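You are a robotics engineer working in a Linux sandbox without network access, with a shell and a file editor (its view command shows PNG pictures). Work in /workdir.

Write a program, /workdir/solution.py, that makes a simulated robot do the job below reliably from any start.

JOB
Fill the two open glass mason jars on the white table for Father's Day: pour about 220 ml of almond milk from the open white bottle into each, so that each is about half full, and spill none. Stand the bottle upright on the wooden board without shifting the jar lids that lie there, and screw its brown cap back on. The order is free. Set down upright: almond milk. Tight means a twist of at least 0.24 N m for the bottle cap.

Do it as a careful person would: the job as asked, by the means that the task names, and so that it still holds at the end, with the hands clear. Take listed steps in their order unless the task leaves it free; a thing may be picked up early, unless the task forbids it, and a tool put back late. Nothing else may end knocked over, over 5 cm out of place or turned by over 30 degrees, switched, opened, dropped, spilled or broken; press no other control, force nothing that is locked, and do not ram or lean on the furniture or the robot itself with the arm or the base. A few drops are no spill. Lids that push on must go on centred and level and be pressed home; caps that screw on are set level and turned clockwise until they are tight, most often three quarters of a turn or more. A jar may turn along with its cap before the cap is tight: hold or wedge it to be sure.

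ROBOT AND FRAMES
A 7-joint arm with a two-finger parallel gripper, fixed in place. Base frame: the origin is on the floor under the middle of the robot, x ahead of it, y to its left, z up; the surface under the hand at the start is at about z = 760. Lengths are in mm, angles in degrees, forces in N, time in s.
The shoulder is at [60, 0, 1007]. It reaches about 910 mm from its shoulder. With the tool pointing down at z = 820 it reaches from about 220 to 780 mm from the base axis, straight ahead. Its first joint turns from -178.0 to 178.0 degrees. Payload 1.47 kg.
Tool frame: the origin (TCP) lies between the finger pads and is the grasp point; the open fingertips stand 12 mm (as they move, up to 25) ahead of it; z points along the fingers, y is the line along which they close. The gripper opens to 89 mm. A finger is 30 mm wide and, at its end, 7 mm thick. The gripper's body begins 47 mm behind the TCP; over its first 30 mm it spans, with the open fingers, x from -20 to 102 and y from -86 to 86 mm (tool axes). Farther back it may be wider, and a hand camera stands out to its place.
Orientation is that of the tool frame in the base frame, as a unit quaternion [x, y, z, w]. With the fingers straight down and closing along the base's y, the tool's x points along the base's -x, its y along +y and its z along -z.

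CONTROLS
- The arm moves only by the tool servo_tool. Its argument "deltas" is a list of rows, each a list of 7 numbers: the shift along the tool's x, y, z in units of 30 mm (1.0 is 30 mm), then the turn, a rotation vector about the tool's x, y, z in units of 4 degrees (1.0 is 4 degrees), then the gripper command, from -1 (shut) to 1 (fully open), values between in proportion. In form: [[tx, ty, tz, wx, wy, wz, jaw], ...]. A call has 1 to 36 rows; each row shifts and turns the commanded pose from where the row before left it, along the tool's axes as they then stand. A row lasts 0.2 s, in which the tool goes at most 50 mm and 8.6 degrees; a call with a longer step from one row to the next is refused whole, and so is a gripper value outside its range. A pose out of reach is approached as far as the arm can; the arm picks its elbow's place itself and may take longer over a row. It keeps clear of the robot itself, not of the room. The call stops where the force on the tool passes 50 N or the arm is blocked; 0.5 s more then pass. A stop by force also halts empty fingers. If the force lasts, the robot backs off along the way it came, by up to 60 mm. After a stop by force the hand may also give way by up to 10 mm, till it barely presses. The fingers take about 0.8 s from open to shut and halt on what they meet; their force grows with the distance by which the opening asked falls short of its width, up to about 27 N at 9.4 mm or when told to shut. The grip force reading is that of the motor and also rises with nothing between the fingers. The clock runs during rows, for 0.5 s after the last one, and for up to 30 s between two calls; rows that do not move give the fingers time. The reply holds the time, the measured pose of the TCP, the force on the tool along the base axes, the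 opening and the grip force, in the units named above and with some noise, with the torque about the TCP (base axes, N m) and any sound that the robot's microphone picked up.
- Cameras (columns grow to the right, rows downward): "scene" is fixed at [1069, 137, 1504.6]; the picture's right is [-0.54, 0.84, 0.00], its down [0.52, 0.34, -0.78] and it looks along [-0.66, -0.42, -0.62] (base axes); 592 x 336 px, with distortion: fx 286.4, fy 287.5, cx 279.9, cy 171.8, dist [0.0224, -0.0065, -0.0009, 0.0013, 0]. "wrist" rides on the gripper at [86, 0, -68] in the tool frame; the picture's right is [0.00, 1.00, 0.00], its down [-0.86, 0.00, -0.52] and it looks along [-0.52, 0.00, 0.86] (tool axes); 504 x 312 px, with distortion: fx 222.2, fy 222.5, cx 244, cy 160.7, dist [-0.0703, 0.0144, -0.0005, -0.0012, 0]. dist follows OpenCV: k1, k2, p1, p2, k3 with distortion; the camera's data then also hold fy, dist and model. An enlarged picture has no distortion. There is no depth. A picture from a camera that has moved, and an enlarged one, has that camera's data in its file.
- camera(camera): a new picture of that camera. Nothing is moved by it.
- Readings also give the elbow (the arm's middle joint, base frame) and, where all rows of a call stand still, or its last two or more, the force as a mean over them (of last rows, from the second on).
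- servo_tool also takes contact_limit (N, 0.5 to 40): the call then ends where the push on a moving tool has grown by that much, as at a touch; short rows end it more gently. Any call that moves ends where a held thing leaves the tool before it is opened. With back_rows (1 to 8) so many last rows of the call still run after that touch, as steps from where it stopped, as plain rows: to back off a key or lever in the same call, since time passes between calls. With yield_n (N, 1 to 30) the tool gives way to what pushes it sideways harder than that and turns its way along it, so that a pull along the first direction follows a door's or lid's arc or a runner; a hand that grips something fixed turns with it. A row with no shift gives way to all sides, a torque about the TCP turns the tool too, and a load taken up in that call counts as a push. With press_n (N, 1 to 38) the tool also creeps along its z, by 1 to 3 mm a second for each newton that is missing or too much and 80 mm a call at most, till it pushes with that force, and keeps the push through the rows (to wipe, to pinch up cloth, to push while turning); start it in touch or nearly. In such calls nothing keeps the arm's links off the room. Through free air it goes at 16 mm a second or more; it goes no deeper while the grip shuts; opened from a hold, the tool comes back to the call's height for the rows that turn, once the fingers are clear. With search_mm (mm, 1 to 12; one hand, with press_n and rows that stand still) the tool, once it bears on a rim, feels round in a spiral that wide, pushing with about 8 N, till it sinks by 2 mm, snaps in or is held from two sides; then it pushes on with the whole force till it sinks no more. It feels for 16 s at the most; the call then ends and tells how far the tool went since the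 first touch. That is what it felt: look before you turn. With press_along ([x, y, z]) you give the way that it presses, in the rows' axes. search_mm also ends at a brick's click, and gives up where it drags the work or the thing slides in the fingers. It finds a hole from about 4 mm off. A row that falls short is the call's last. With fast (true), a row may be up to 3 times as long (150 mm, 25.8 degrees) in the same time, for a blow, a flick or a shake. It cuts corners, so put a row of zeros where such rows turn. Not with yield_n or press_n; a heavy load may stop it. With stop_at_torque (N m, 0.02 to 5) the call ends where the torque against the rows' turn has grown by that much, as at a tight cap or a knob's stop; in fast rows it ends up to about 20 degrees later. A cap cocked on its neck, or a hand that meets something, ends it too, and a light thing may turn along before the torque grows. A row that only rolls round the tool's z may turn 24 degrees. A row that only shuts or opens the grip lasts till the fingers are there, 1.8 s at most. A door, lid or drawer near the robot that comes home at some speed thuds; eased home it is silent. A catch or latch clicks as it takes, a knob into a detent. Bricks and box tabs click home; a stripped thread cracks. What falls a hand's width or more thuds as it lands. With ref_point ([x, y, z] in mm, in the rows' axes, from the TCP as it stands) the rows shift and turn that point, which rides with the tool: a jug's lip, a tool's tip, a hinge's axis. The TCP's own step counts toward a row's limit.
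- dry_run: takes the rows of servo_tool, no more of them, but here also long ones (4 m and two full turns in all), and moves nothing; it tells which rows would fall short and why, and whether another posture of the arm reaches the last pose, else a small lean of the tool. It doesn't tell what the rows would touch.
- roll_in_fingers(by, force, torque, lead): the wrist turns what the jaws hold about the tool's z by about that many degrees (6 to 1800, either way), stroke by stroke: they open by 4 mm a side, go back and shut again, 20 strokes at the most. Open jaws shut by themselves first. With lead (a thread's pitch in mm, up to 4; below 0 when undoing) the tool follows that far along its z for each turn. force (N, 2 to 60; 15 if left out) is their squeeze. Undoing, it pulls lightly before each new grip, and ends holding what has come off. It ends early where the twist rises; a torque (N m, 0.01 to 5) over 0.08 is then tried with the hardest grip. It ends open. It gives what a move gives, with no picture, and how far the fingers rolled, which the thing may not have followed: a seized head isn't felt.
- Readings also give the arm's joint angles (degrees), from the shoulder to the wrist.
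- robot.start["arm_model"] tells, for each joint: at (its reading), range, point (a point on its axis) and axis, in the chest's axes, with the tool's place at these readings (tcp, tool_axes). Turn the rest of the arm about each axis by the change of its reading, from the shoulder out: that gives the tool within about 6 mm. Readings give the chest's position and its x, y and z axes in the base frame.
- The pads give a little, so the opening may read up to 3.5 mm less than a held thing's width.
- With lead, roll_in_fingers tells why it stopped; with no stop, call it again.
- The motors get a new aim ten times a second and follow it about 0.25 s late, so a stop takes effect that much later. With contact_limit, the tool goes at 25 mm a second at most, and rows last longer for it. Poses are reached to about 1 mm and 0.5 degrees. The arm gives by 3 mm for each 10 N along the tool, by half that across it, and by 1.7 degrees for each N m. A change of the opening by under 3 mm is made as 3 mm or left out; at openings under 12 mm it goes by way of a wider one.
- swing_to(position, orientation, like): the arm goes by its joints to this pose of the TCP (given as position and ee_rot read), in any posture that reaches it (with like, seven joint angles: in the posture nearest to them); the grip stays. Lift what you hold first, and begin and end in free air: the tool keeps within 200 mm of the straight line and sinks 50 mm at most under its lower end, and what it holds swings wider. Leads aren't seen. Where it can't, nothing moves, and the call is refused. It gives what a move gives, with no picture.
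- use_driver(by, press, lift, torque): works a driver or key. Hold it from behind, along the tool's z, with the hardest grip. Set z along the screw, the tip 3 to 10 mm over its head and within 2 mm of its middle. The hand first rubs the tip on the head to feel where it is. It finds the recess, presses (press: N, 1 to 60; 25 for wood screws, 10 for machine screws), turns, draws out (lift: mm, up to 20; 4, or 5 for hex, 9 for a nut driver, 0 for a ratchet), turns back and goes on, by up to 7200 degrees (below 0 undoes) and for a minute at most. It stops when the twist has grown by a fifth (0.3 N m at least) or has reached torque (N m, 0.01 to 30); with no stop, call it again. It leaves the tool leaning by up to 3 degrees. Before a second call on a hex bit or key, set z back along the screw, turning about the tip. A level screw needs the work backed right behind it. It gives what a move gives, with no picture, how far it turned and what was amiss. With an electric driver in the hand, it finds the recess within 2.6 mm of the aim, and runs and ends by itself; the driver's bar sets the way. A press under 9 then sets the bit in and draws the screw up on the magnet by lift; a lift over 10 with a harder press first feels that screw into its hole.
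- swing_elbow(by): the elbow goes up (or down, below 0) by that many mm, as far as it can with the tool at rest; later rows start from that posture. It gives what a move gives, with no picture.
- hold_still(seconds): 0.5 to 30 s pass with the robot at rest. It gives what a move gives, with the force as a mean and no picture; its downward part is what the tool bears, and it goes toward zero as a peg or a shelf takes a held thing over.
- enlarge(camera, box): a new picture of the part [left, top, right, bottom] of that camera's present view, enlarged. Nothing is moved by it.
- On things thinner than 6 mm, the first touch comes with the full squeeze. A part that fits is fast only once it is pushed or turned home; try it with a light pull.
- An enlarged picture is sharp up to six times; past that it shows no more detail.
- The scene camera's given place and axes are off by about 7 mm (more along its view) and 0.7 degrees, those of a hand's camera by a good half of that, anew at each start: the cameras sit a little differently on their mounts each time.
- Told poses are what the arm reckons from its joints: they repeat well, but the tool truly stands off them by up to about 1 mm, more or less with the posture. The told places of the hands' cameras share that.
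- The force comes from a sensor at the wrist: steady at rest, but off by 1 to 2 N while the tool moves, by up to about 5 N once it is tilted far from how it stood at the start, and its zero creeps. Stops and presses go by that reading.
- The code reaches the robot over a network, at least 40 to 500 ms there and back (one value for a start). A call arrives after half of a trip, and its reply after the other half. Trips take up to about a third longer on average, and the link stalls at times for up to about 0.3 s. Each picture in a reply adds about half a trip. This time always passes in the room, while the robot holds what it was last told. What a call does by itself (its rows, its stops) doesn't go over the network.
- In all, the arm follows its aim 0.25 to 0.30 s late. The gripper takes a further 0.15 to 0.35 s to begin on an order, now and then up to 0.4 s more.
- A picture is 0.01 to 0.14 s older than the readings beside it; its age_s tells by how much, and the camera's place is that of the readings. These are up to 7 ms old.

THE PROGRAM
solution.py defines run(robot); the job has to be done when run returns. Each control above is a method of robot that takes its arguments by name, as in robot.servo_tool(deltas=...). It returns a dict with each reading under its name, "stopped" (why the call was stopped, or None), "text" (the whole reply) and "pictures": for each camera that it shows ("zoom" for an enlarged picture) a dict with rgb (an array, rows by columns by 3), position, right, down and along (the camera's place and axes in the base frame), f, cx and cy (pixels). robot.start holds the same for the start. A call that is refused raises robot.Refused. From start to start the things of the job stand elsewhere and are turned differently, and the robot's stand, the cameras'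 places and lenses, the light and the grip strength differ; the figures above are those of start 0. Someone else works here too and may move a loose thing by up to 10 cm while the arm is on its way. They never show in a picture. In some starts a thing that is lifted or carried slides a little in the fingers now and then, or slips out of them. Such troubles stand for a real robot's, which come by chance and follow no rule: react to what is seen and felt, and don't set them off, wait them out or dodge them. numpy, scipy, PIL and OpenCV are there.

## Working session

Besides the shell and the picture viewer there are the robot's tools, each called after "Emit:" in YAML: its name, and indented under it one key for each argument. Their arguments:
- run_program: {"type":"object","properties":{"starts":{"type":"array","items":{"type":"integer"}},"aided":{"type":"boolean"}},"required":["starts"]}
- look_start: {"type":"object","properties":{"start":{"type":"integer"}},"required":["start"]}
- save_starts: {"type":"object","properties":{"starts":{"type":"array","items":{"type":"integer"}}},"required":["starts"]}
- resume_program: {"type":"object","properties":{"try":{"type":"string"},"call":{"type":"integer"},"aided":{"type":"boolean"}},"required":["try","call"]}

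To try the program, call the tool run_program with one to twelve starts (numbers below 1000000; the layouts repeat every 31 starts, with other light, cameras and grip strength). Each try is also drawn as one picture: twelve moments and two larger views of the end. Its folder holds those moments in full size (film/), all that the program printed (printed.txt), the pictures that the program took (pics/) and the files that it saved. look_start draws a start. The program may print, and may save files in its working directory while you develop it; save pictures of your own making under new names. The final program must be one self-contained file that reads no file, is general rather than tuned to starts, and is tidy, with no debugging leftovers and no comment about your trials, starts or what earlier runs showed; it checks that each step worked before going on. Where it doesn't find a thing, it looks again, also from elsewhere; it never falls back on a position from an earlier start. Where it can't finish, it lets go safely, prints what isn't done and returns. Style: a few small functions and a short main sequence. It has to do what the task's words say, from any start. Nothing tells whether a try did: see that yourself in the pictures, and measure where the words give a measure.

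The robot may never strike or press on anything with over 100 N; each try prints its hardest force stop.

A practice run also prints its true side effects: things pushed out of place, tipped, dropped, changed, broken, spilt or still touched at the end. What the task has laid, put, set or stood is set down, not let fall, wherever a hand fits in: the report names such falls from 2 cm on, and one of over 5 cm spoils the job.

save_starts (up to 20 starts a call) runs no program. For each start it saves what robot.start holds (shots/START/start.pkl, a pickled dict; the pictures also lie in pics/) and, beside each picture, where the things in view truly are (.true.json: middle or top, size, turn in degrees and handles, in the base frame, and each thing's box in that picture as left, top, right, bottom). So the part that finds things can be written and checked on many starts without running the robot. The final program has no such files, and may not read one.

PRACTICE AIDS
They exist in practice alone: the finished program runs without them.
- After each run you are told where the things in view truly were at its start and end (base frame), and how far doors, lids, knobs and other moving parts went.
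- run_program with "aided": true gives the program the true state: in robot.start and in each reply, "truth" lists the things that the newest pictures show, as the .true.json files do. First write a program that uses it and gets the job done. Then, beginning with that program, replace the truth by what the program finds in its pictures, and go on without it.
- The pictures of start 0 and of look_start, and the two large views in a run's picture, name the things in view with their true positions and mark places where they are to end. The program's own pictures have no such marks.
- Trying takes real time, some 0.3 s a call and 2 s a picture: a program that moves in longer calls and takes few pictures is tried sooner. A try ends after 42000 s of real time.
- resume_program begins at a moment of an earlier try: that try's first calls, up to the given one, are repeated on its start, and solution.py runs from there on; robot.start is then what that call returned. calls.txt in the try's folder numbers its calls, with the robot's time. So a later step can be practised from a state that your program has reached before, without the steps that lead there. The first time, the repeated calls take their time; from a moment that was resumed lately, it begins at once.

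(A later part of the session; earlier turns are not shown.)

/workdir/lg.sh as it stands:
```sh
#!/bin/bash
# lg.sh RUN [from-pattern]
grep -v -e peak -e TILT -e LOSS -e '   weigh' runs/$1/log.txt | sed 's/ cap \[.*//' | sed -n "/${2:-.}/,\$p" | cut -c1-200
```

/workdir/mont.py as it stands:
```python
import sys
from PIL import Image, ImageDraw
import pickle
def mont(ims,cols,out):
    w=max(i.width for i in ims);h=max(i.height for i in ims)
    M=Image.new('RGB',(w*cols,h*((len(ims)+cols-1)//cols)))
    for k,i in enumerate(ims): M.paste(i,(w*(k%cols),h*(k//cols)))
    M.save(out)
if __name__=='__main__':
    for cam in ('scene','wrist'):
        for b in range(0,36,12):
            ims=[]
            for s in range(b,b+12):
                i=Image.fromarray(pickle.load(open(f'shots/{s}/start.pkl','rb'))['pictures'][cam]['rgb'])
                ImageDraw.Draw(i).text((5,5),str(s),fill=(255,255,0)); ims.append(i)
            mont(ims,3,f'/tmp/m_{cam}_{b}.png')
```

```bash
cd /workdir && sed -n 520,1100p dev/main.py
```

```text
        stations = [(angle + offset, 360, 1200) for angle in range(-85, 41, 25)]
        stations += [(angle + offset, 530, 1130) for angle in range(45, -96, -20)]
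        pictures = []
        for angle, reach, z in stations:
            self.hand.travel(down_pose(polar(angle, reach), z))
            pictures.append(self.picture())
        if self.mount is None:
            self.calibrate(pictures)
        self.views = [self.view(picture) for picture in pictures]
        pale = largest(ndimage.binary_opening(plan_view(self.views, self.grid, TABLE, View.pale) > 0.5, iterations=4))
        hull = cv2.convexHull(cv2.findNonZero(np.uint8(pale)))
        self.table = cv2.fillConvexPoly(np.zeros(pale.shape, np.uint8), hull, 1) > 0

    def close_look(self, kind, guess):
        """Measures a thing in an enlarged picture. None if it isn't near the guess."""
        view = self.view(self.picture())
        u, v = view.project(np.array([[*p, kind.top] for p in make_grid(guess, kind.radius + 15, 5).reshape(-1, 2)]))
        box = np.clip([u.min(), v.min(), u.max(), v.max()], 0, view.rgb.shape[1::-1] * 2).astype(int)
        if (box[2:] - box[:2]).min() < 16:
            return None
        zoom = self.view(self.robot.enlarge(camera="wrist", box=box.tolist())["pictures"]["zoom"])
        grid = make_grid(guess, kind.radius + 15, 0.5)
        place, score = peak(np.where(distance(grid, guess) < 18, kind.score([zoom], grid), -1), grid)
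        return place if score > kind.enough and distance(place, guess) < 16 else None

    def find(self, kind, guess, others=()):
        """Looks for a thing from where the hand is: at the guess, then round about it. None if it isn't seen."""
        place = self.close_look(kind, guess)
        if place is None:
            grid = make_grid(guess, 170, 1.5)
            near = (distance(grid, guess) < 130) & apart(grid, others, 60)
            score = kind.score([self.view(self.picture())], grid)
            place = self.close_look(kind, peak(np.where(near, score, -1), grid)[0])
        return place

    def visit(self, kind, guess, others=()):
        """Looks for a thing from above."""
        reach = np.clip(distance(guess, SHOULDER) - 40, 300, 570)
        self.hand.travel(down_pose(polar(bearing(guess), reach), HOVER_Z + 15))
        return self.find(kind, guess, others)

    def search(self, kind, count=1, others=()):
        """Visits the likeliest places of the survey until so many things are found; surveys again if need be."""
        found = []
        for offset in (0, 12):
            if offset:
                self.survey(offset)
            score = kind.score(self.views, self.grid)
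            wooden = ndimage.binary_dilation(self.board(self.views, self.grid), iterations=4)
            likely = self.table & ~wooden & (np.abs(distance(self.grid, SHOULDER) - 560) < 330)
            for _ in range(count + 4):
                likely &= apart(self.grid, [*others, *found], 60)
                guess = peak(np.where(likely, score, -1), self.grid)[0]
                likely &= apart(self.grid, [guess], 60)
                place = self.visit(kind, guess, [*others, *found])
                found += [] if place is None else [place]
                if len(found) == count:
                    return found
        raise Trouble(f"no {kind.name} is to be seen")

    def search_again(self, kind, guess, others=()):
        """Finds a thing that isn't where it was."""
        place = self.visit(kind, guess, others)
        if place is None:
            self.survey()
            place = self.search(kind, others=others)[0]
        return place

    def bottle_slide(self):
        """How far the held bottle has slid in the fingers, along the tool's axes."""
        logs = np.log(self.view(self.picture()).rgb + 0.1)
        slope = np.abs(ndimage.gaussian_filter(logs, (1.5, 1, 0), order=(0, 1, 0))).mean(2)
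        edges = cv2.remap(slope / (slope + 0.03), *self.outlines, cv2.INTER_LINEAR, borderValue=np.nan)
        return SLIDES[np.argmax(np.nanmean(edges, axis=1))] * [1, 0, 1]

    def board(self, views, grid):
        """The bare wood of the board."""
        wood = (plan_view(views, grid, BOARD, View.brown) > 0.5) & ndimage.binary_erosion(self.table, iterations=8)
        return ndimage.binary_closing(largest(ndimage.binary_opening(wood, iterations=2)), iterations=3)

    def board_spot(self):
        """Looks at the board afresh for the place that lies farthest from its edges and from what is on it."""
        views = self.views
        for again in (True, False):
            room = ndimage.distance_transform_edt(self.board(views, self.grid)) * grid_step(self.grid)
            spot = peak(room - 0.1 * distance(self.grid, SHOULDER) + 100 * (room > 0), self.grid)[0]
            if again:
                self.hand.travel(down_pose(polar(bearing(spot), 530), 1150))
                views = [self.view(self.picture())]
        if room.max() < 60:
            raise Trouble("there is no free place on the board")
        return spot

    def table_spots(self, cap, jars):
        """Bare places on the table where the bottle can be capped from above, the roomiest first."""
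        gray = plan_view(self.views, self.grid, TABLE, View.log_gray)
        bare = (plan_view(self.views, self.grid, TABLE, View.pale) > 0.7) & (ndimage.gaussian_gradient_magnitude(gray, 1) < 0.03)
        room = ndimage.distance_transform_edt(bare & self.table) * grid_step(self.grid)
        reach = distance(self.grid, SHOULDER)
        score = np.minimum(room, 100) - np.abs(reach - 460) / 10
        free = (room > 55) & (np.abs(reach - 470) < 110) & apart(self.grid, [cap], 170) & apart(self.grid, jars, 130)
        while free.any():
            spot = self.grid.reshape(-1, 2)[np.argmax(np.where(free, score, -1))]
            free &= apart(self.grid, [spot], 40)
            yield spot


# Pouring

TILTS = np.arange(40.0, 104.0)


def kept_volume(tilt):
    """How much stays in the bottle at this tilt, with the twentieth or so that is held back at the lip."""
    z = np.arange(0.5, BOTTLE_HEIGHT)
    radius = np.interp(z, *BOTTLE_PROFILE)
    level = np.clip(((BOTTLE_HEIGHT - z) / np.tan(np.radians(tilt)) - radius[-1]) / radius, -1, 1)
    return 1.05 * (radius ** 2 * (np.pi / 2 + np.arcsin(level) + level * np.sqrt(1 - level ** 2))).sum() / 1000


KEPT = np.array([kept_volume(tilt) for tilt in TILTS])


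class Flow:
    """Tracks the milk in the bottle. It runs the faster, the more of it stands above the lip;
    many guesses at that law are run alongside the pour and weighted by how they fit the loads."""

    def __init__(self, volume, time):
        draw = np.random.default_rng(0).standard_normal((3, 5000))
        self.volume, self.rate, self.scale = volume + 25 * draw[0], 7.8 * np.exp(0.2 * draw[1]), 1 + 0.03 * draw[2]
        self.poured, self.misfit, self.errors = np.zeros(5000), np.zeros(5000), []
        self.time, self.tilts = time, [(time, 0.0)]

    def speed(self, tilt):
        excess = self.scale * (self.volume - np.interp(tilt, TILTS, KEPT)) - self.poured
        return self.rate * (np.maximum(excess, 0) / 100) ** 2

    def run_to(self, time):
        while self.time < time:
            self.time += 0.05
            self.poured += 0.05 * self.speed(np.interp(self.time, *np.transpose(self.tilts)))

    def tilted(self, start, end, tilt):
        """Notes a move, which gives the following loads a new common error."""
        self.tilts += [(start, self.tilts[-1][1]), (end, tilt)]
        self.misfit, self.errors = self.total_misfit(), []

    def weighed(self, time, loss):
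        self.run_to(time)
        self.errors.append(loss - MILK_WEIGHT * self.poured)

    def total_misfit(self):
        if not self.errors:
            return self.misfit
        return self.misfit + len(self.errors) * np.var(self.errors, 0) / 0.035 ** 2 + (np.mean(self.errors, 0) / 0.16) ** 2

    def mean(self, values):
        misfit = self.total_misfit()
        return np.average(values, weights=np.exp((misfit.min() - misfit) / 2))

    def tilt_for(self, speed):
        """The tilt at which so much runs out in a second."""
        excess = 100 * np.sqrt(speed / self.rate)
        return np.interp(self.mean((self.poured + excess) / self.scale - self.volume), -KEPT, TILTS)


def pour_pose(jar, jars, slant, tilt, slide=np.zeros(3)):
    """The bottle rolled by tilt, its lip just short of the jar's middle and as low as jars and clutter allow."""
    upright = side_pose(jar, JAR_RIM + 18, slant)
    axes = upright[:3, :3] @ turn(UP, tilt)
    lip = slide + [BOTTLE_HEIGHT - BOTTLE_GRASP, BOTTLE_PROFILE[1, -1], 0]
    tool = pose(axes, upright[:3, 3] - 6 * upright[:3, 1] - axes @ lip)
    balls = placed(np.vstack([HAND_BALLS, BOTTLE_BALLS + [*slide, 0]]), tool) + [0, 0, 0, 8]
    beside, above = gaps(balls, np.vstack([jar_columns(jars), [*jar, TABLE + 42, 1000]]))
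    sunk = np.sqrt(np.maximum(balls[:, 3:] ** 2 - beside ** 2, 0)) - above
    return shifted(tool, UP * max(0, sunk[beside < balls[:, 3:]].max()))


def watch_pose(jar, jars, slant):
    """High up and drawn back, so that the camera sees the jar past the bottle."""
    tool = at_height(pour_pose(jar, jars, slant, 50), CARRY_Z)
    return shifted(tool, -130 * tool[:3, 2])


def pour_slant(arm, jar, jars, onset):
    """The side from which the lip gets lowest over the jar with room for the arm."""
    def merit(slant):
        poses = [pour_pose(jar, jars, slant, tilt) for tilt in (onset - 12, onset, onset + 8, onset + 16)]
        others = jar_columns([other for other in jars if other is not jar])
        lift = poses[1][2, 3] - pour_pose(jar, [jar], slant, onset)[2, 3]
        return min(ease(arm, [*poses, watch_pose(jar, jars, slant)], others), 45) - 2 * lift - abs(slant - 70) / 20
    return max(SLANTS, key=merit)


def stream(hand, eye, aim, flow, full_load, amount):
    """Tips the bottle briskly into a steady stream, keeps that up and tips it back when the amount is out.
    aim gives the pose for a tilt and a slide."""
    def tip(end, wait=0):
        goal = aim(end, slide)
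        count = int(max(abs(end - tilt) / 3.5, distance(goal[:2, 3], hand.place) / 6)) + 1
        if hand.follow([hand.pose] * wait + [between(hand.pose, goal, (i + 1) / count) for i in range(count)]):
            raise Trouble(f"the pour was stopped ({hand.reply['stopped']})")
        flow.tilted(hand.time - 0.23 - 0.2 * count, hand.time - 0.23, end)
        return end

    before = hand.time
    hand.load()
    delay = max(hand.time - before - 1.0, 0)
    tilt, slide = flow.tilt_for(0) - 9, eye.bottle_slide()
    flow.tilted(hand.time - 0.1, hand.time, tilt)
    deadline, readings = hand.time + 45, 2
    while hand.time < deadline:
        left, speed = amount - flow.mean(flow.poured), flow.mean(flow.speed(tilt))
        if left < speed * (2.6 + 3.5 * delay):
            break
        if speed < 14 and readings >= 2 and tilt < TILTS[-1]:
            slide = eye.bottle_slide()
            tilt, readings = tip(max(flow.tilt_for(np.clip(left / 5, 15, 23)), tilt + 0.7)), 0
        loss = full_load - hand.load()
        flow.weighed(hand.time - 0.35, loss)
        readings += 1
    wait = np.clip((left / max(0.85 * speed, 1) - 0.75 - delay) / 0.2, 0, 25)
    tip(tilt - 17, round(wait))
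    flow.run_to(hand.time)


# The steps of the job

class Job:
    def __init__(self, robot):
        self.hand = Hand(robot)
        self.eye = Eye(self.hand)
        self.jars, self.bottle, self.cap = [], None, None
        self.missing, self.volume = [PORTION, PORTION], 0.0

    def look_round(self):
        self.eye.survey()
        self.jars = self.eye.search(JAR, 2)
        self.cap, = self.eye.search(CAP, others=self.jars)
        self.bottle, = self.eye.search(OPEN_BOTTLE, others=[*self.jars, self.cap])

    def take_bottle(self, kind):
        """Comes down over the bottle's neck, checking its place on the way, and lifts it by its body."""
        hand = self.hand
        if hand.held:
            return
        hand.open()
        for _ in range(4):
            slant, room = best_slant(hand.arm, self.bottle, TABLE, self.jars)
            if room < 3:
                raise Trouble("there is no room for the hand at the bottle")
            hand.travel(withdrawn(at_height(grasp_pose(self.bottle, TABLE, slant), kind.top + 15)))
            tare = hand.weigh(4)
            for z in (kind.top - 15, TABLE + BOTTLE_GRASP):
                seen = self.eye.close_look(kind, self.bottle)
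                if seen is None or hand.feel(at_height(grasp_pose(seen, TABLE, slant), z), speed=25, limit=6):
                    break
                self.bottle = seen
            else:
                if hand.grip(kind):
                    hand.rise(CARRY_Z, speed=100)
                    self.volume = (hand.weigh(4) - tare - EMPTY_WEIGHT) / MILK_WEIGHT
                    return
                hand.open()
            hand.rise(HOVER_Z, speed=60)
            self.bottle = self.eye.search_again(kind, self.bottle, self.jars)
        raise Trouble("the bottle could not be gripped")

    def face_jar(self, index, onset):
        """Brings the bottle near the jar and makes sure where that stands. Gives the slant to pour with."""
        for attempt in range(5):
            jar, other = self.jars[index], self.jars[1 - index]
            slant = pour_slant(self.hand.arm, jar, self.jars, onset)
            watch = watch_pose(jar, self.jars, slant)
            self.hand.move(shifted(watch, -25 * attempt * watch[:3, 2] + 15 * attempt * UP), speed=150, spin=25)
            load = self.hand.weigh()
            seen = self.eye.find(JAR, jar, [other])
            if seen is not None and distance(seen, jar) < 13:
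                return slant, load
            if seen is not None:
                self.jars[index] = seen
        raise Trouble("the jar is not to be seen")

    def fill_jar(self, index):
        hand = self.hand
        for _ in range(3):
            if hand.held and np.linalg.norm(self.eye.bottle_slide()) > 11:
                self.park_bottle()
            self.take_bottle(OPEN_BOTTLE)
            flow = Flow(self.volume, hand.time)
            onset = flow.tilt_for(0)
            slant, full_load = self.face_jar(index, onset)
            watch, aim = hand.pose, partial(pour_pose, self.jars[index], self.jars, slant)
            hand.move(at_height(aim(50), CARRY_Z), speed=120)
            hand.move(at_height(aim(onset - 9), CARRY_Z), spin=15)
            hand.move(aim(onset - 9, self.eye.bottle_slide()), speed=80)
            stream(hand, self.eye, aim, flow, full_load, self.missing[index])
            hand.rise(CARRY_Z, speed=80)
            hand.move(watch, speed=120, spin=20)
            poured = (flow.mean(flow.poured) + (full_load - hand.weigh()) / MILK_WEIGHT) / 2
            self.volume = flow.mean(flow.volume) - poured
            self.missing[index] -= poured
            if self.missing[index] < 18:
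                return
        raise Trouble(f"the jar is {self.missing[index]:.0f} ml short")

    def set_bottle(self, place, floor):
        """Lowers the bottle until it stands, lets go and draws back."""
        hand = self.hand
        slant, room = best_slant(hand.arm, place, floor, self.jars)
        if room < 3:
            raise Trouble("there is no room to set the bottle down")
        grasp = grasp_pose(place, floor, slant)
        hand.move(at_height(grasp, CARRY_Z + 20), speed=150, spin=25)
        hand.move(shifted(grasp, 35 * UP), speed=100)
        if not hand.feel(shifted(grasp, -15 * UP)):
            raise Trouble("the bottle found nothing to stand on")
        hand.open()
        self.bottle = place
        hand.move(withdrawn(hand.pose), speed=40)
        hand.rise(CARRY_Z + 20)

    def park_bottle(self):
        self.take_bottle(OPEN_BOTTLE)
        for spot in self.eye.table_spots(self.cap, self.jars):
            if best_slant(self.hand.arm, spot, TABLE, self.jars)[1] > 25:
                return self.set_bottle(spot, TABLE)
        raise Trouble("there is no free place on the table")

    def take_cap(self):
        """Pinches the cap from two sides, which centres it under the tool, and lifts it."""
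        hand, z = self.hand, TABLE + CAP_GRASP
        columns = np.vstack([jar_columns(self.jars), [*self.bottle, TABLE + BOTTLE_HEIGHT, 43]])
        for _ in range(5):
            wrist = max(range(-160, 71, 15), key=lambda w: min(40, ease(
                hand.arm, [down_pose(self.cap, z, w + more) for more in (0, 45, 90)], columns)) - w / 100)
            hand.open()
            hand.travel(down_pose(self.cap, HOVER_Z, wrist))
            if not self.reach_cap(wrist):
                continue
            hand.open(62)
            if not hand.feel(down_pose(self.cap, z, wrist), speed=15, limit=5) and hand.grip(CAP):
                centre = hand.place
                hand.open(62)
                hand.roll(90)
                hand.move(down_pose(centre, z, wrist + 90))
                if hand.grip(CAP):
                    hand.rise(HOVER_Z)
                    return
        raise Trouble("the cap could not be gripped")

    def reach_cap(self, wrist):
        """Measures the cap twice while sinking toward it. False if it has been moved."""
        for z in (TABLE + 100, TABLE + 60):
            expected, self.cap = self.cap, self.eye.find(CAP, self.cap)
            if self.cap is None or distance(self.cap, expected) > 12:
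                self.hand.rise(HOVER_Z)
                if self.cap is None:
                    self.cap = self.eye.search_again(CAP, expected, [self.bottle])
                return False
            self.hand.move(down_pose(self.cap, z, wrist))
        return True

    def measure_bottle(self, kind):
        """Looks at the bottle's top from two opposite sides, so that the camera's errors cancel."""
        for wrists in ((20, -160), (60, -120), (100, -80)):
            seen = []
            for wrist in wrists:
                above = down_pose(self.bottle, HOVER_Z, wrist)
                self.hand.travel(shifted(above, -25 * above[:3, 0]))
                seen.append(self.eye.find(kind, self.bottle, self.jars))
            found = [place for place in seen if place is not None]
            expected, self.bottle = self.bottle, found[-1] if found else self.bottle
            if len(found) == 2 and distance(*found) < 8 and distance(self.bottle, expected) < 20:
                self.bottle = np.mean(found, axis=0)
                return
        raise Trouble("the bottle's top is not to be seen")

    def seat_cap(self):
        """Sets the cap over the neck. It fits too closely to be aimed in, so it first feels for the rim,
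        is then leant, hooked round the neck with its low edge and levelled."""
        hand = self.hand

        def cap_pose(lean, ahead, depth):
            level = down_pose(self.bottle, TABLE + BOTTLE_HEIGHT - depth, -160)
            axes = level[:3, :3] @ turn([0, 1, 0], lean)
            low_edge = level[:3, 3] + (ahead - CAP_BORE) * level[:3, 0]
            return pose(axes, low_edge - axes @ [-CAP_BORE, 0, hang])

        self.take_cap()
        for _ in range(4):
            self.measure_bottle(OPEN_BOTTLE)
            hang = CAP_GRASP
            hand.move(cap_pose(0, -5, -22), speed=80)
            if hand.feel(cap_pose(0, -5, 22)):
                rim, hang = hand.z, hand.z - TABLE - BOTTLE_HEIGHT
                hand.move(cap_pose(0, -5, -7), speed=20)
                hand.move(cap_pose(14, -5, -6), speed=40)
                hand.follow([cap_pose(14, -5, depth) for depth in np.linspace(-5, 3.5, 6)]
                            + [cap_pose(14, ahead, 4.5) for ahead in np.linspace(-4, 4, 8)]
                            + [cap_pose(lean, 4, 4.5) for lean in np.linspace(13, 0, 13)]
                            + [cap_pose(0, ahead, 5.5) for ahead in (3, 2, 1, 0.5)], contact_limit=4)
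                if not hand.reply["stopped"] and hand.feel(cap_pose(0, 0.5, 17)) and rim - hand.z > 7:
                    hand.open(62)
                    return
            hand.ease_off(20)
            hand.rise(HOVER_Z)
        raise Trouble("the cap does not go onto the neck")

    def run_cap_down(self):
        """Turns the cap by its side until the bottle turns along."""
        hand = self.hand
        hand.move(down_pose(self.bottle, TABLE + CAPPED_HEIGHT + 9, -160), speed=30)
        if not hand.grip(CAP):
            raise Trouble("the cap is not on the bottle")
        hand.press(14)
        hand.roll(315, spin=50, press_n=14, stop_at_torque=TIGHT_TWISTS[0])
        hand.ease_off(4)
        hand.open(62)

    def tighten_cap(self):
        """Turns the cap with the fingertips pressed hard on its top, so that the table's friction holds the bottle.
        Tells whether the cap is right down and has stood the twist."""
        hand, top = self.hand, TABLE + CAPPED_HEIGHT + CAP_GRASP
        self.measure_bottle(CAPPED_BOTTLE)
        hand.open(26)
        for twist in TIGHT_TWISTS:
            hand.move(down_pose(self.bottle, top + 17, -160), speed=80)
            if not hand.feel(down_pose(self.bottle, top - 7, -160)) or hand.z > top + 2:
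                return False
            hand.press(38)
            stopped = hand.roll(40, spin=12, press_n=38, stop_at_torque=twist)
            hand.ease_off(30)
            if stopped and "torque" in stopped:
                return True
            hand.rise(top + 17, speed=30)
        return False

    def screw_cap(self):
        for _ in range(3):
            self.run_cap_down()
            self.clear_hand()
            tight = self.tighten_cap()
            self.clear_hand()
            if tight:
                return
        raise Trouble("the cap does not get tight")

    def clear_hand(self):
        self.hand.rise(HOVER_Z, speed=60)
        self.hand.open()

    def stand_bottle_on_board(self):
        spot = self.eye.board_spot()
        self.take_bottle(CAPPED_BOTTLE)
        self.set_bottle(spot, BOARD)
        self.hand.travel(high_pose(spot, down=False))

    def let_go(self):
        """Sets down what the hand still holds and lifts the hand clear."""
        hand = self.hand
        hand.rise(CARRY_Z + 20, speed=60)
        if hand.held is CAP:
            hand.travel(down_pose(self.cap, HOVER_Z))
            hand.move(down_pose(self.cap, TABLE + 70))
            hand.feel(down_pose(self.cap, TABLE + 20))
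        elif hand.held:
            self.park_bottle()
        hand.open()
        hand.rise(CARRY_Z + 20, speed=60)


def persist(step):
    """Does a step, and begins it anew if a thing slips out of the fingers."""
    for _ in range(3):
        try:
            return step()
        except Dropped as slip:
            print(f"Taking it again: {slip}.")
    return step()


def run(robot):
    job = Job(robot)
    steps = {"finding the things": job.look_round,
             "filling the first jar": lambda: job.fill_jar(0),
             "filling the second jar": lambda: job.fill_jar(1),
             "setting the bottle down": job.park_bottle,
             "putting the cap on": job.seat_cap,
             "screwing the cap tight": job.screw_cap,
             "standing the bottle on the board": job.stand_bottle_on_board}
    for done, step in enumerate(steps.values()):
        try:
            persist(step)
        except (Trouble, robot.Refused) as trouble:
            print(f"Stopped because {trouble}. Not done: {', '.join(list(steps)[done:])}.")
            with suppress(Trouble, robot.Refused):
                job.let_go()
            return
```

```bash
cd /workdir && cat dev/probe.py; cat dev/level.py; cat pm.py; ./lg.sh 025_start12 | head -150
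```

```text
# ---- development probe
import functools, traceback, time
T0=time.time()
np.set_printoptions(precision=1,suppress=True,linewidth=200)
LOG=open('log.txt','w')
def log(*a): print(*a,file=LOG,flush=True)
R=[None]; J=[None,0]
def things():
    r=R[0].camera(camera='scene'); return r.get('truth')
def short(t): return ' | '.join('%s %d %d %d y%d t%d'%(o['name'][-3:],*o['centre'],o['yaw'],o['tilt']) for o in t if 'milk' in o['name'] or o['name'] in('bottle cap','mason jar')) if t else ''
def wrap(cls,name,after):
    f=getattr(cls,name)
    def g(self,*a,**k):
        out=f(self,*a,**k); after(self,out,*a,**k); return out
    setattr(cls,name,g)
def step(name):
    def after(job,out,*a,**k):
        h=job.hand; J[0]=job
        if name=='take_bottle' and h.time==J[1]: return
        J[1]=h.time; t=things() if 'truth' in R[0].start else None; log('==',name,out if out is None or out in (True,False) else '',h.time,'real %.0f cpu %.0f'%(time.time()-T0,time.process_time()),h.pose[:3,3],'w',h.width,'bottle',job.bottle,'cap',job.cap,'jars',np.ravel(job.jars),'\n   T',short(t))
        if t and h.held is not None:
            for o in t:
                if ('milk' in o['name'] and h.held is not CAP) or (o['name']=='bottle cap' and h.held is CAP): log('   inhand',(o['centre']-h.pose[:3,3])@h.pose[:3,:3],o['tilt'],round(np.degrees(np.arccos(min(1,abs(h.pose[2,2 if h.held is CAP else 0])))),1))
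    wrap(Job,name,after)
for n in 'look_round take_bottle face_jar fill_jar set_bottle take_cap measure_bottle seat_cap run_cap_down tighten_cap'.split(): step(n)
_note=Hand.note
def note(self,reply):
    out=reply['stopped']; heard=[l for l in reply['text'].split('\n') if l.startswith('heard')]
    if out or heard: log('   stop',reply['time_s'],reply['position'],reply['force'],reply['moment'],reply['gripper_width'],(out or '')[11:50],heard)
    return _note(self,reply)
Hand.note=note
_peak=peak
def peak(score,grid):
    p,s=_peak(score,grid); log('     peak',grid_step(grid).round(1),p,round(float(s),2)); return p,s
wrap(Eye,'close_look',lambda e,out,kind,guess: log('   look',kind.name,kind.top,guess,'->',out,'from',e.hand.pose[:3,3]))
wrap(Eye,'calibrate',lambda e,out,p: log('mount',e.mount,'white',e.white))
wrap(Hand,'press',lambda h,out,f: log('   press',f,h.time,h.pose[:3,3],h.reply['force'],h.reply['moment'],h.width))
wrap(Eye,'bottle_slide',lambda e,out: log('   SLIDE',e.hand.time,out))
wrap(Eye,'board_spot',lambda e,out: log('   board spot',out))
wrap(Hand,'weigh',lambda h,out,*a: log('   weigh',h.time,round(out,3)))
wrap(Hand,'roll',lambda h,out,*a,**k: log('   roll',a,k,h.time,h.pose[:3,3],h.reply['force'],h.reply['moment'],h.width) if k else 0)
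wrap(Flow,'tilted',lambda f,out,s,e,t: log('   TILT %.2f %.2f %.2f'%(s,e,t)))
wrap(Flow,'weighed',lambda f,out,t,loss: log('   LOSS %.2f %.3f  poured %.0f speed %.1f'%(t,loss,f.mean(f.poured),f.mean(f.speed(f.tilts[-1][1])))))
_stream=stream
def stream(hand,eye,poses,flow,full,amount):
    v0=flow.volume.mean(); log('   lip',(hand.pose@[122,19,0,1])[:3],'joints',hand.reply['joint angles']); _stream(hand,eye,poses,flow,full,amount)
    eye.bottle_slide(); log('   FLOW v0 %.0f -> %.0f rate %.1f scale %.3f poured %.0f misfit %.1f'%(v0,flow.mean(flow.volume),flow.mean(flow.rate),flow.mean(flow.scale),flow.mean(flow.poured),flow.total_misfit().min()))
_slant=pour_slant
def pour_slant(*a):
    s=_slant(*a); log('   slant',s); return s
_persist=persist
def persist(s):
    try: return _persist(s)
    except Exception: log(traceback.format_exc()); raise
_run=run
def run(robot):
    R[0]=robot
    try: _run(robot)
    except Exception as e: log(traceback.format_exc()); print('FAILED',repr(e)[:200])
    if 'truth' in robot.start: log('END',short(things()))
    try:
        pic=robot.camera(camera='scene')['pictures']['scene']; v=View(pic,255.)
        for jar in J[0].jars:
            u,w=v.project(np.array([*jar,825.])); d=100*pic['f']/np.linalg.norm(v.origin-[*jar,825])
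            robot.enlarge(camera='scene',box=[int(u-d),int(w-d),int(u+d),int(w+d)])
    except Exception as e: log('no level pictures',e)
"""level.py RUN... : milk level from the last two zoom pictures"""
import sys,glob,json,numpy as np,cv2,re
sys.path.insert(0,'/workdir/dev'); sys.path.insert(0,'/workdir')
from main import *
from PIL import Image,ImageDraw
from mont import mont
def pic(f):
    d=json.load(open(f[:-4]+'.json')); d={k:(np.array(v) if isinstance(v,list) else v) for k,v in d.items()}; d['rgb']=np.array(Image.open(f).convert('RGB')); return d
if __name__=='__main__':
  ims=[]
  for r in sys.argv[1:]:
    log=open(f'/workdir/runs/{r}/log.txt').read()
    jars=np.array(re.findall(r'jars \[([^\]]*)\]',log)[-1].split(),float).reshape(2,2)
    for f,jar in zip(sorted(glob.glob(f'/workdir/runs/{r}/pics/*zoom.png'))[-2:],jars):
        p=pic(f); v=View(p,220.); g=make_grid(jar,90,0.5)
        c,sc=peak(np.where(distance(g,jar)<45,jar_score([v],g),-1),g)
        im=Image.fromarray(p['rgb']); k=900/im.width; im=im.resize((900,int(im.height*k)),Image.BICUBIC); d=ImageDraw.Draw(im)
        a=np.radians(np.arange(0,360,12)); 
        def ring(z,R,col):
            u,w=v.project(np.c_[c[0]+R*np.cos(a),c[1]+R*np.sin(a),0*a+z])
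            for x,y in zip((u+.5)*k,(w+.5)*k): d.ellipse([x-1,y-1,x+1,y+1],fill=col)
        ring(JAR_RIM,31.3,(0,160,0)); ring(TABLE+60,35.3,(255,0,0)); ring(TABLE+4,35.3,(0,0,255))
        u,w=v.project(np.array([*c,822.])); im=im.crop((int(u*k-200),int(w*k-300),int(u*k+200),int(w*k+300))); ImageDraw.Draw(im).text((3,3),r,fill=(0,0,0)); ims.append(im)
  mont(ims,4,'/tmp/a.png')
import sys,glob
from mont import mont
from PIL import Image,ImageDraw
ims=[]
for a in sys.argv[2:]:
    r,n=a.split(':'); f=glob.glob(f'/workdir/runs/{r}/pics/{int(n):03d}_*.png')[0]; i=Image.open(f).convert('RGB'); i.thumbnail((400,330)); ImageDraw.Draw(i).text((3,3),a,fill=(255,255,0)); ims.append(i)
mont(ims,int(sys.argv[1]),'/tmp/a.png')
mount [ 0.4 -4.5 -0.6] white [165. 175. 197.]
   look jar 882.0 [ 457.2 -361.5] -> [ 458.  -360.2] from [ 427.4 -335.3 1090.5]
   look jar 882.0 [ 527.  -439.9] -> [ 528.4 -437. ] from [ 474.9 -390.9 1090.6]
   look cap 777.0 [ 120.5 -402.7] -> [ 120.2 -403.2] from [ 114.3 -361.  1088.7]
   look bottle 982.0 [ 190.5 -617.7] -> [ 192.  -617.9] from [ 178.3 -557.2 1089.3]
== look_round None 77.5 real 92 cpu 12 [ 178.3 -557.2 1089.3] w 88.8 bottle [ 192.  -617.9]
   T tle 192 -619 871 y-168 t0 | jar 530 -440 821 y-144 t0 | jar 460 -362 821 y-133 t0 | cap 120 -403 768 y-135 t0
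   look bottle 982.0 [ 192.  -617.9] -> [ 194.6 -617.9] from [ 146.5 -609.4 1036.9]
   look bottle 982.0 [ 194.6 -617.9] -> [ 194.8 -618.3] from [ 192.7 -617.   966.5]
== take_bottle None 123.8 real 131 cpu 13 [ 191.3 -617.5 1025.3] w 79.2 bottle [ 194.8 -618.3]
   T tle 193 -619 1037 y-168 t0 | jar 530 -440 821 y-144 t0 | jar 460 -362 821 y-133 t0 | cap 120 -403 768 y-135 t0
   inhand [11.7  1.2  1.9] 0 0.0
   slant 67.5
   look jar 882.0 [ 458.  -360.2] -> [ 451.7 -358.8] from [ 292.8 -315.  1025.8]
== face_jar  145.9 real 166 cpu 13 [ 292.8 -315.  1025.8] w 78.4 bottle [ 194.8 -618.3]
   T tle 297 -320 1031 y-145 t50 | jar 530 -440 821 y-144 t0 | jar 460 -362 821 y-133 t0 | cap 120 -403 768 y-135 t0
   inhand [8.2 0.1 1.7] 50 49.9
   SLIDE 152.5 [-7.5  0.   2.4]
   lip [ 456.4 -362.4  923.7] joints [-77.8, 22.0, 6.2, 137.3, 82.3, 90.2, -91.4]
   SLIDE 157.5 [-13.5   0.    3.1]
   SLIDE 157.5 [-13.5   0.    3.1]
   SLIDE 163.4 [-13.5   0.    3.8]
   SLIDE 167.0 [-13.5   0.    3.8]
   SLIDE 170.7 [-13.5   0.    3.8]
   SLIDE 174.3 [-13.5   0.    3.8]
   SLIDE 180.3 [-13.5   0.    3.1]
   FLOW v0 642 -> 628 rate 7.8 scale 0.982 poured 219 misfit 10.3
== fill_jar None 203.8 real 4046 cpu 15 [ 293.6 -315.5 1025.1] w 78.4 bottle [ 194.8 -618.3]
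   T tle 295 -312 1023 y-145 t50 | jar 530 -440 821 y-144 t0 | jar 460 -362 821 y-133 t0 | cap 120 -403 768 y-135 t0
   inhand [-3.3 -0.   2.8] 50 50.0
   SLIDE 203.8 [-13.5   0.    3.8]
   stop 219.6 [520.2, 24.7, 879.6] [-0.8, 1.7, -3.3] [-0.22, -0.03, -0.07] 78.0 row 14: the force on the tool changed b []
== set_bottle None 227.0 real 4098 cpu 17 [ 533.8  -17.6 1044.9] w 88.8 bottle [519.2  27.3]
   T tle 520 29 871 y-56 t0 | jar 530 -440 821 y-144 t0 | jar 460 -362 821 y-133 t0
   look bottle 982.0 [519.2  27.3] -> [517.2  31.5] from [ 533.8  -17.6 1036.7]
   look bottle 982.0 [517.2  31.5] -> [517.6  31.8] from [517.3  29.8 967. ]
== take_bottle None 262.9 real 4171 cpu 17 [ 518.2   30.9 1024.4] w 77.6 bottle [517.6  31.8]
   T tle 518 31 1036 y-55 t0 | jar 530 -440 821 y-144 t0 | jar 460 -362 821 y-133 t0
   inhand [11.6 -0.2  0.2] 0 0.0
   slant 30.0
   look jar 882.0 [ 528.4 -437. ] -> [ 524.  -430.8] from [ 426.5 -299.  1025. ]
== face_jar  290.2 real 4233 cpu 18 [ 426.5 -299.  1025. ] w 78.0 bottle [517.6  31.8]
   T tle 426 -305 1029 y176 t50 | jar 530 -440 821 y-144 t0 | jar 460 -362 821 y-133 t0 | cap 120 -403 768 y-135 t0
   inhand [7.1 0.8 0.8] 50 50.1
   SLIDE 297.6 [-4.5  0.   0.3]
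   lip [ 528.4 -435.5  984.3] joints [-64.1, 10.7, 21.8, 136.8, 145.0, 59.7, -91.0]
   SLIDE 301.3 [-4.5  0.   0.3]
   SLIDE 301.3 [-4.5  0.   0.3]
   SLIDE 306.0 [-4.5  0.   0.3]
   SLIDE 309.6 [-4.5  0.   0.3]
   SLIDE 313.2 [-4.5  0.   0.3]
   SLIDE 320.2 [-4.5  0.   0.3]
   FLOW v0 421 -> 435 rate 8.6 scale 1.004 poured 216 misfit 6.1
   SLIDE 342.6 [-4.5  0.   0.3]
== take_bottle None 342.6 real 7190 cpu 20 [ 426.  -298.6 1023.7] w 77.6 bottle [517.6  31.8]
   T tle 425 -304 1028 y177 t50 | jar 530 -440 821 y-144 t0 | jar 460 -362 821 y-133 t0 | cap 120 -403 768 y-135 t0
   inhand [7.  0.2 0.2] 50 50.3
   slant 30.0
   look jar 882.0 [ 528.4 -437. ] -> [ 523.2 -431.1] from [ 427.2 -298.8 1024.6]
== face_jar  361.4 real 7231 cpu 20 [ 427.2 -298.8 1024.6] w 77.6 bottle [517.6  31.8]
   T tle 426 -304 1029 y176 t50 | jar 530 -440 821 y-144 t0 | jar 460 -362 821 y-133 t0 | cap 120 -403 768 y-135 t0
   inhand [6.9 0.1 0. ] 50 49.9
   SLIDE 369.1 [-4.5  0.   0.3]
   lip [ 528.5 -436.3  967.5] joints [-69.4, 12.0, 27.3, 136.6, 145.3, 59.5, -87.3]
   SLIDE 373.0 [-4.5  0.   0.3]
   SLIDE 373.0 [-4.5  0.   0.3]
   SLIDE 378.1 [-4.5  0.   0.3]
   FLOW v0 235 -> 240 rate 8.1 scale 1.001 poured 30 misfit 0.0
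== fill_jar None 400.6 real 7650 cpu 21 [ 425.8 -299.8 1024.5] w 77.6 bottle [517.6  31.8]
   T tle 424 -302 1027 y175 t49 | jar 530 -440 821 y-144 t0 | jar 460 -362 821 y-133 t0 | cap 120 -403 768 y-135 t0
   inhand [ 3.6 -0.3 -1.3] 49 49.7
   stop 419.8 [520.2, 24.8, 874.6] [-0.9, 1.6, 0.7] [-0.29, -0.01, -0.06] 77.6 row 17: the force on the tool changed b []
== set_bottle None 427.1 real 7694 cpu 22 [ 534.2  -18.3 1045.1] w 88.8 bottle [519.2  27.3]
   T tle 521 26 871 y-56 t0 | jar 530 -440 821 y-144 t0 | jar 460 -362 821 y-133 t0
   look cap 777.0 [ 120.2 -403.2] -> [ 120.3 -403.9] from [ 121.4 -405.1 1075.8]
   look cap 777.0 [ 120.3 -403.9] -> [ 120.8 -401.2] from [ 120.1 -404.1  859.3]
== take_cap None 468.3 real 7754 cpu 23 [ 120.7 -401.3 1075.7] w 44.9 bottle [519.2  27.3]
   T tle 521 26 871 y-56 t0 | jar 530 -440 821 y-144 t0 | jar 460 -362 821 y-133 t0 | cap 120 -402 1059 y-135 t0
   inhand [-0.3  0.8 16.7] 0 0.3
   look bottle 982.0 [519.2  27.3] -> [520.1  26.7] from [ 495.9   33.4 1074.7]
   look bottle 982.0 [519.2  27.3] -> [520.5  26.2] from [ 543.8   20.2 1074.9]
== measure_bottle None 481.0 real 7778 cpu 23 [ 543.8   20.2 1074.9] w 44.9 bottle [520.3  26.4]
   T tle 521 26 871 y-56 t0 | jar 530 -440 821 y-144 t0 | jar 460 -362 821 y-133 t0 | cap 544 20 1058 y57 t0
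   inhand [-0.2 -0.1 16.9] 0 0.2
   stop 488.3 [526.2, 25.2, 1006.7] [0.1, -0.1, 1.0] [0.01, 0.02, 0.01] 44.9 row 19: the force on the tool changed b []
   stop 500.4 [519.5, 25.9, 995.7] [-0.1, -0.4, 0.7] [0.01, 0.02, 0.01] 44.5 row 7: the force on the tool changed by []
== seat_cap None 502.0 real 7816 cpu 23 [519.5  25.9 995.7] w 62.4 bottle [520.3  26.4]
   T tle 520 25 871 y-56 t0 | jar 530 -440 821 y-144 t0 | jar 460 -362 821 y-133 t0 | cap 520 25 980 y59 t0
   press 14 515.0 [520.2  26.2 994.5] [-2.5, -0.2, 14.5] [0.12, -0.1, 0.0] 44.5
   roll (315,) {'spin': 50, 'press_n': 14, 'stop_at_torque': 0.34} 522.1 [520.3  27.3 991.6] [-0.6, 0.6, 13.1] [0.2, 0.02, 0.13] 44.5
== run_cap_down None 525.4 real 7863 cpu 23 [520.2  27.  991.7] w 62.4 bottle [520.3  26.4]
   T tle 521 26 871 y-121 t0 | jar 530 -440 821 y-144 t0 | jar 460 -362 821 y-133 t0 | cap 521 26 977 y104 t0
   look bottle 986.0 [520.3  26.4] -> [520.5  26.8] from [ 496.    33.2 1074.7]
   look bottle 986.0 [520.3  26.4] -> [519.4  27. ] from [ 544.7   18.2 1075.5]
== measure_bottle None 540.9 real 7884 cpu 23 [ 544.7   18.2 1075.5] w 88.8 bottle [520.   26.9]
   T tle 521 26 871 y-121 t0 | jar 530 -440 821 y-144 t0 | jar 460 -362 821 y-133 t0 | cap 521 26 977 y104 t0
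   stop 549.8 [521.1, 27.2, 1009.8] [-0.8, 0.1, 1.1] [-0.03, -0.04, 0.0] 25.6 row 16: the force on the tool changed b []
   press 38 562.6 [ 521.8   26.5 1008.6] [-2.5, -0.7, 38.2] [-0.1, 0.22, 0.04] 24.8
   stop 565.7 [522.3, 26.1, 1009.9] [-1.1, 0.1, 3.3] [0.02, 0.04, 0.01] 22.4 row 6: the torque grew by the amount as []
   roll (40,) {'spin': 12, 'press_n': 38, 'stop_at_torque': 0.34} 565.7 [ 522.3   26.1 1009.9] [-1.1, 0.1, 3.3] [0.02, 0.04, 0.01] 22.4
== tighten_cap True 569.4 real 7929 cpu 24 [ 522.1   26.7 1038.2] w 25.6 bottle [520.   26.9]
   T tle 521 26 871 y-121 t0 | jar 530 -440 821 y-144 t0 | jar 460 -362 821 y-133 t0 | cap 521 26 977 y94 t0
   board spot [ 766.7 -132.7]
   look bottle 986.0 [520.   26.9] -> [519.3  27.6] from [ 535.1  -18.  1039.7]
   look bottle 986.0 [519.3  27.6] -> [519.6  28.3] from [519.4  26.5 970.8]
== take_bottle None 623.9 real 7995 cpu 25 [ 519.7   26.5 1025.3] w 78.8 bottle [519.6  28.3]
   T tle 519 29 1035 y-120 t0 | jar 530 -440 821 y-144 t0 | jar 460 -362 821 y-133 t0 | cap 519 29 1141 y95 t0
   inhand [9.7 0.1 2.6] 0 0.0
   stop 639.4 [764.3, -133.6, 895.4] [-0.5, -0.4, 1.4] [-0.21, 0.23, -0.01] 78.8 row 27: the force on the tool changed b []
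== set_bottle None 646.5 real 8031 cpu 25 [ 721.3 -148.4 1045.9] w 88.8 bottle [ 766.7 -132.7]
   T tle 766 -132 905 y152 t2 | jar 530 -440 821 y-144 t0 | jar 460 -362 821 y-133 t0 | cap 764 -129 1011 y7 t2
END tle 766 -132 905 y152 t2 | jar 530 -440 821 y-144 t0 | jar 460 -362 821 y-133 t0 | cap 764 -129 1011 y7 t2
```

```bash
cd /workdir && ls runs/025_start8 runs/025_start8/film runs/025_start8/pics | head -150 | tr '\n' ' '; for s in 5 7 8 9 11 12 13 14 16 22 28 30; do echo; echo == $s; grep -e FLOW runs/025_start$s/log.txt | cut -c1-160; done
```

```text
runs/025_start8: calls.txt film film.png log.txt pics printed.txt solution.py  runs/025_start8/film: 00_0s.png 01_38s.png 02_80s.png 03_123s.png 04_158s.png 05_216s.png 06_266s.png 07_344s.png 08_407s.png 09_474s.png 10_524s.png 11_529s.png  runs/025_start8/pics: 000_scene.json 000_scene.png 000_wrist.json 000_wrist.png 004_wrist.json 004_wrist.png 007_wrist.json 007_wrist.png 010_wrist.json 010_wrist.png 014_wrist.json 014_wrist.png 016_wrist.json 016_wrist.png 020_wrist.json 020_wrist.png 022_wrist.json 022_wrist.png 026_wrist.json 026_wrist.png 028_wrist.json 028_wrist.png 032_wrist.json 032_wrist.png 034_wrist.json 034_wrist.png 038_wrist.json 038_wrist.png 040_wrist.json 040_wrist.png 044_wrist.json 044_wrist.png 047_wrist.json 047_wrist.png 048_zoom.json 048_zoom.png 050_wrist.json 050_wrist.png 051_zoom.json 051_zoom.png 054_wrist.json 054_wrist.png 055_zoom.json 055_zoom.png 058_wrist.json 058_wrist.png 059_zoom.json 059_zoom.png 060_scene.json 060_scene.png 076_wrist.json 076_wrist.png 077_zoom.json 077_zoom.png 079_wrist.json 079_wrist.png 080_zoom.json 080_zoom.png 095_scene.json 095_scene.png 116_wrist.json 116_wrist.png 117_zoom.json 117_zoom.png 118_scene.json 118_scene.png 121_wrist.json 121_wrist.png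 125_wrist.json 125_wrist.png 126_wrist.json 126_wrist.png 130_wrist.json 130_wrist.png 135_wrist.json 135_wrist.png 139_wrist.json 139_wrist.png 143_wrist.json 143_wrist.png 148_wrist.json 148_wrist.png 169_scene.json 169_scene.png 170_wrist.json 170_wrist.png 189_wrist.json 189_wrist.png 190_zoom.json 190_zoom.png 191_scene.json 191_scene.png 194_wrist.json 194_wrist.png 197_wrist.json 197_wrist.png 198_wrist.json 198_wrist.png 203_wrist.json 203_wrist.png 207_wrist.json 207_wrist.png 211_wrist.json 211_wrist.png 216_wrist.json 216_wrist.png 220_wrist.json 220_wrist.png 241_scene.json 241_scene.png 249_scene.json 249_scene.png 257_wrist.json 257_wrist.png 258_zoom.json 258_zoom.png 260_wrist.json 260_wrist.png 261_zoom.json 261_zoom.png 272_scene.json 272_scene.png 275_wrist.json 275_wrist.png 276_zoom.json 276_zoom.png 
== 5
   FLOW v0 606 -> 617 rate 8.3 scale 0.996 poured 221 misfit 4.0
   FLOW v0 394 -> 385 rate 7.7 scale 0.998 poured 219 misfit 3.1

== 7
   FLOW v0 624 -> 625 rate 8.1 scale 0.998 poured 216 misfit 1.1
   FLOW v0 407 -> 400 rate 7.9 scale 0.997 poured 216 misfit 2.1

== 8
   FLOW v0 637 -> 628 rate 7.7 scale 0.995 poured 218 misfit 6.1
   FLOW v0 404 -> 397 rate 8.1 scale 0.990 poured 219 misfit 5.6

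== 9
   FLOW v0 663 -> 629 rate 6.6 scale 0.993 poured 216 misfit 6.2
   FLOW v0 412 -> 400 rate 7.4 scale 1.002 poured 218 misfit 5.4

== 11
   FLOW v0 651 -> 637 rate 7.8 scale 0.987 poured 216 misfit 7.9
   FLOW v0 433 -> 411 rate 7.3 scale 0.991 poured 217 misfit 2.1

== 12
   FLOW v0 642 -> 628 rate 7.8 scale 0.982 poured 219 misfit 10.3
   FLOW v0 421 -> 435 rate 8.6 scale 1.004 poured 216 misfit 6.1
   FLOW v0 235 -> 240 rate 8.1 scale 1.001 poured 30 misfit 0.0

== 13
   FLOW v0 613 -> 619 rate 8.1 scale 0.999 poured 218 misfit 2.2
   FLOW v0 404 -> 395 rate 7.7 scale 0.996 poured 218 misfit 2.1

== 14
   FLOW v0 618 -> 635 rate 8.6 scale 1.009 poured 217 misfit 3.2
   FLOW v0 414 -> 409 rate 7.7 scale 0.994 poured 219 misfit 4.2

== 16
   FLOW v0 611 -> 619 rate 8.4 scale 0.996 poured 220 misfit 1.6
   FLOW v0 397 -> 385 rate 7.6 scale 0.997 poured 220 misfit 3.3

== 22
   FLOW v0 614 -> 623 rate 8.6 scale 0.993 poured 221 misfit 2.9
   FLOW v0 406 -> 395 rate 7.8 scale 0.991 poured 218 misfit 3.2

== 28
   FLOW v0 616 -> 616 rate 8.0 scale 0.998 poured 216 misfit 0.6
   FLOW v0 399 -> 380 rate 7.3 scale 0.993 poured 219 misfit 2.8

== 30
   FLOW v0 647 -> 629 rate 7.6 scale 1.003 poured 221 misfit 10.4
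   FLOW v0 410 -> 395 rate 7.4 scale 0.989 poured 226 misfit 8.7
```

```bash
cd /workdir && for s in 5 7 8 9 11 12 13 14 16 22 28 30; do echo -n "$s: "; grep -e '   weigh' runs/025_start$s/log.txt | awk '{printf "%s ", $3}'; echo; done; cat dev/f1.py; python3 dev/level.py 025_start12 025_start5 025_start7 025_start8
```

```text
5: -0.558 5.868 5.828 3.559 3.499 1.136 -0.962 0.995 
7: -0.092 6.51 6.432 4.214 4.256 2.101 -0.04 2.345 
8: -0.095 6.637 8.209 5.895 5.868 3.576 3.328 5.622 
9: -0.302 6.695 6.421 4.231 3.99 1.841 -0.042 2.298 
11: 0.082 6.96 6.578 4.626 4.569 2.262 -0.057 2.272 
12: -1.13 5.655 5.359 3.275 -0.962 3.593 3.412 1.565 1.312 1.164 -1.25 1.152 
13: -0.015 6.48 6.52 4.381 4.461 2.231 0.14 2.38 
14: 0.735 7.278 7.245 4.991 5.076 2.595 0.015 2.25 
16: -0.005 6.47 6.66 4.418 4.394 2.195 0.095 2.17 
22: 0.052 6.558 6.649 4.504 4.511 2.332 0.277 2.352 
28: 0.208 6.728 6.875 4.671 4.684 2.404 0.655 2.558 
30: -2.222 4.618 4.991 2.799 2.701 0.262 0.005 2.235 
import re,sys,glob,numpy as np
from scipy.optimize import least_squares
np.set_printoptions(precision=2,suppress=True,linewidth=200)
TILTS=np.arange(40,116.)
def kept(prof,wall):
    z=np.arange(.5,222); r=np.interp(z,*prof)-wall; out=[]
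    for t in TILTS:
        l=np.clip(((222-z)/np.tan(np.radians(t))-r[-1])/r,-1,1); out.append((r*r*(np.pi/2+np.arcsin(l)+l*np.sqrt(1-l*l))).sum()/1000)
    return np.array(out)
runs=[]
for f in sorted(sum([glob.glob(f'/workdir/runs/{a}_start*/log.txt') for a in sys.argv[1:]],[])):
    L=open(f).read().split('\n'); W=[]; P=[]; cur=None
    for l in L:
        a=l.split()
        if not a: continue
        if a[0]=='weigh':
            W.append(float(a[2]))
            if P and 'after' not in P[-1]: P[-1]['after']=W[-1]
        if a[0]=='lip': cur=dict(t=[],l=[],before=W[-1]); P.append(cur)
        if a[0]=='TILT': cur['t'].append([float(x) for x in a[1:]])
        if a[0]=='LOSS': cur['l'].append([float(a[1]),float(a[2]),len(cur['t'])])
    if len(P)==2 and 'after' in P[1]: runs.append((f.split('/')[-2],W[1]-W[0],P))
def sim(K,v,rate,power,scale,p):
    ts=[(p['t'][0][0]-.1,p['t'][0][2])]
    for s,e,t in p['t']: ts+=[(s,ts[-1][1]),(e,t)]
    T=np.arange(ts[0][0],ts[-1][0]+.5,.05); k=np.interp(np.interp(T,*np.transpose(ts)),TILTS,K); o=0; out=[]
    for kk in k: o+=.05*rate*(max(scale*(v-kk)-o,0)/100)**power; out.append(o)
    return T,np.array(out)
def res(x,K,show=False):
    R=[]
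    for (name,w,P),dv in zip(runs,x[4:]):
        v=(w-x[3])/.0101+dv; R.append([dv/10]); s=f'{name} v0 {v:.0f} dv {dv:.0f}'
        for p in P:
            T,o=sim(K,v,*x[:3],p); l=np.array(p['l']); e=l[:,1]-.0101*np.interp(l[:,0],T,o)
            for g in np.unique(l[:,2]): m=e[l[:,2]==g]; R+=[(m-m.mean())/.035,[m.mean()/.16]]
            R.append([(p['before']-p['after']-.0101*o[-1])/.1]); v-=o[-1]/x[2]; s+=f' | model {o[-1]:.0f} weighed {(p["before"]-p["after"])/.0101:.0f}'
        if show: print(s)
    return np.concatenate(R)
K=kept([[0,8,131,164.3,198.7,222],[36,40.8,40.8,33.6,19,19]],0)
f=lambda x: res(np.r_[x[0],2,1,x[1:]],K); r=least_squares(f,[10,.4]+[0]*len(runs),x_scale=[3,.1]+[10]*len(runs)); print('scale 1',r.x[:2],2*r.cost,len(r.fun)); res(np.r_[r.x[0],2,1,r.x[1:]],K,True)
f=lambda x: res(np.r_[x[0],2,x[1:]],K); r=least_squares(f,[10,1,.4]+[0]*len(runs),x_scale=[3,.03,.1]+[10]*len(runs)); print(r.x[:3],2*r.cost)
```

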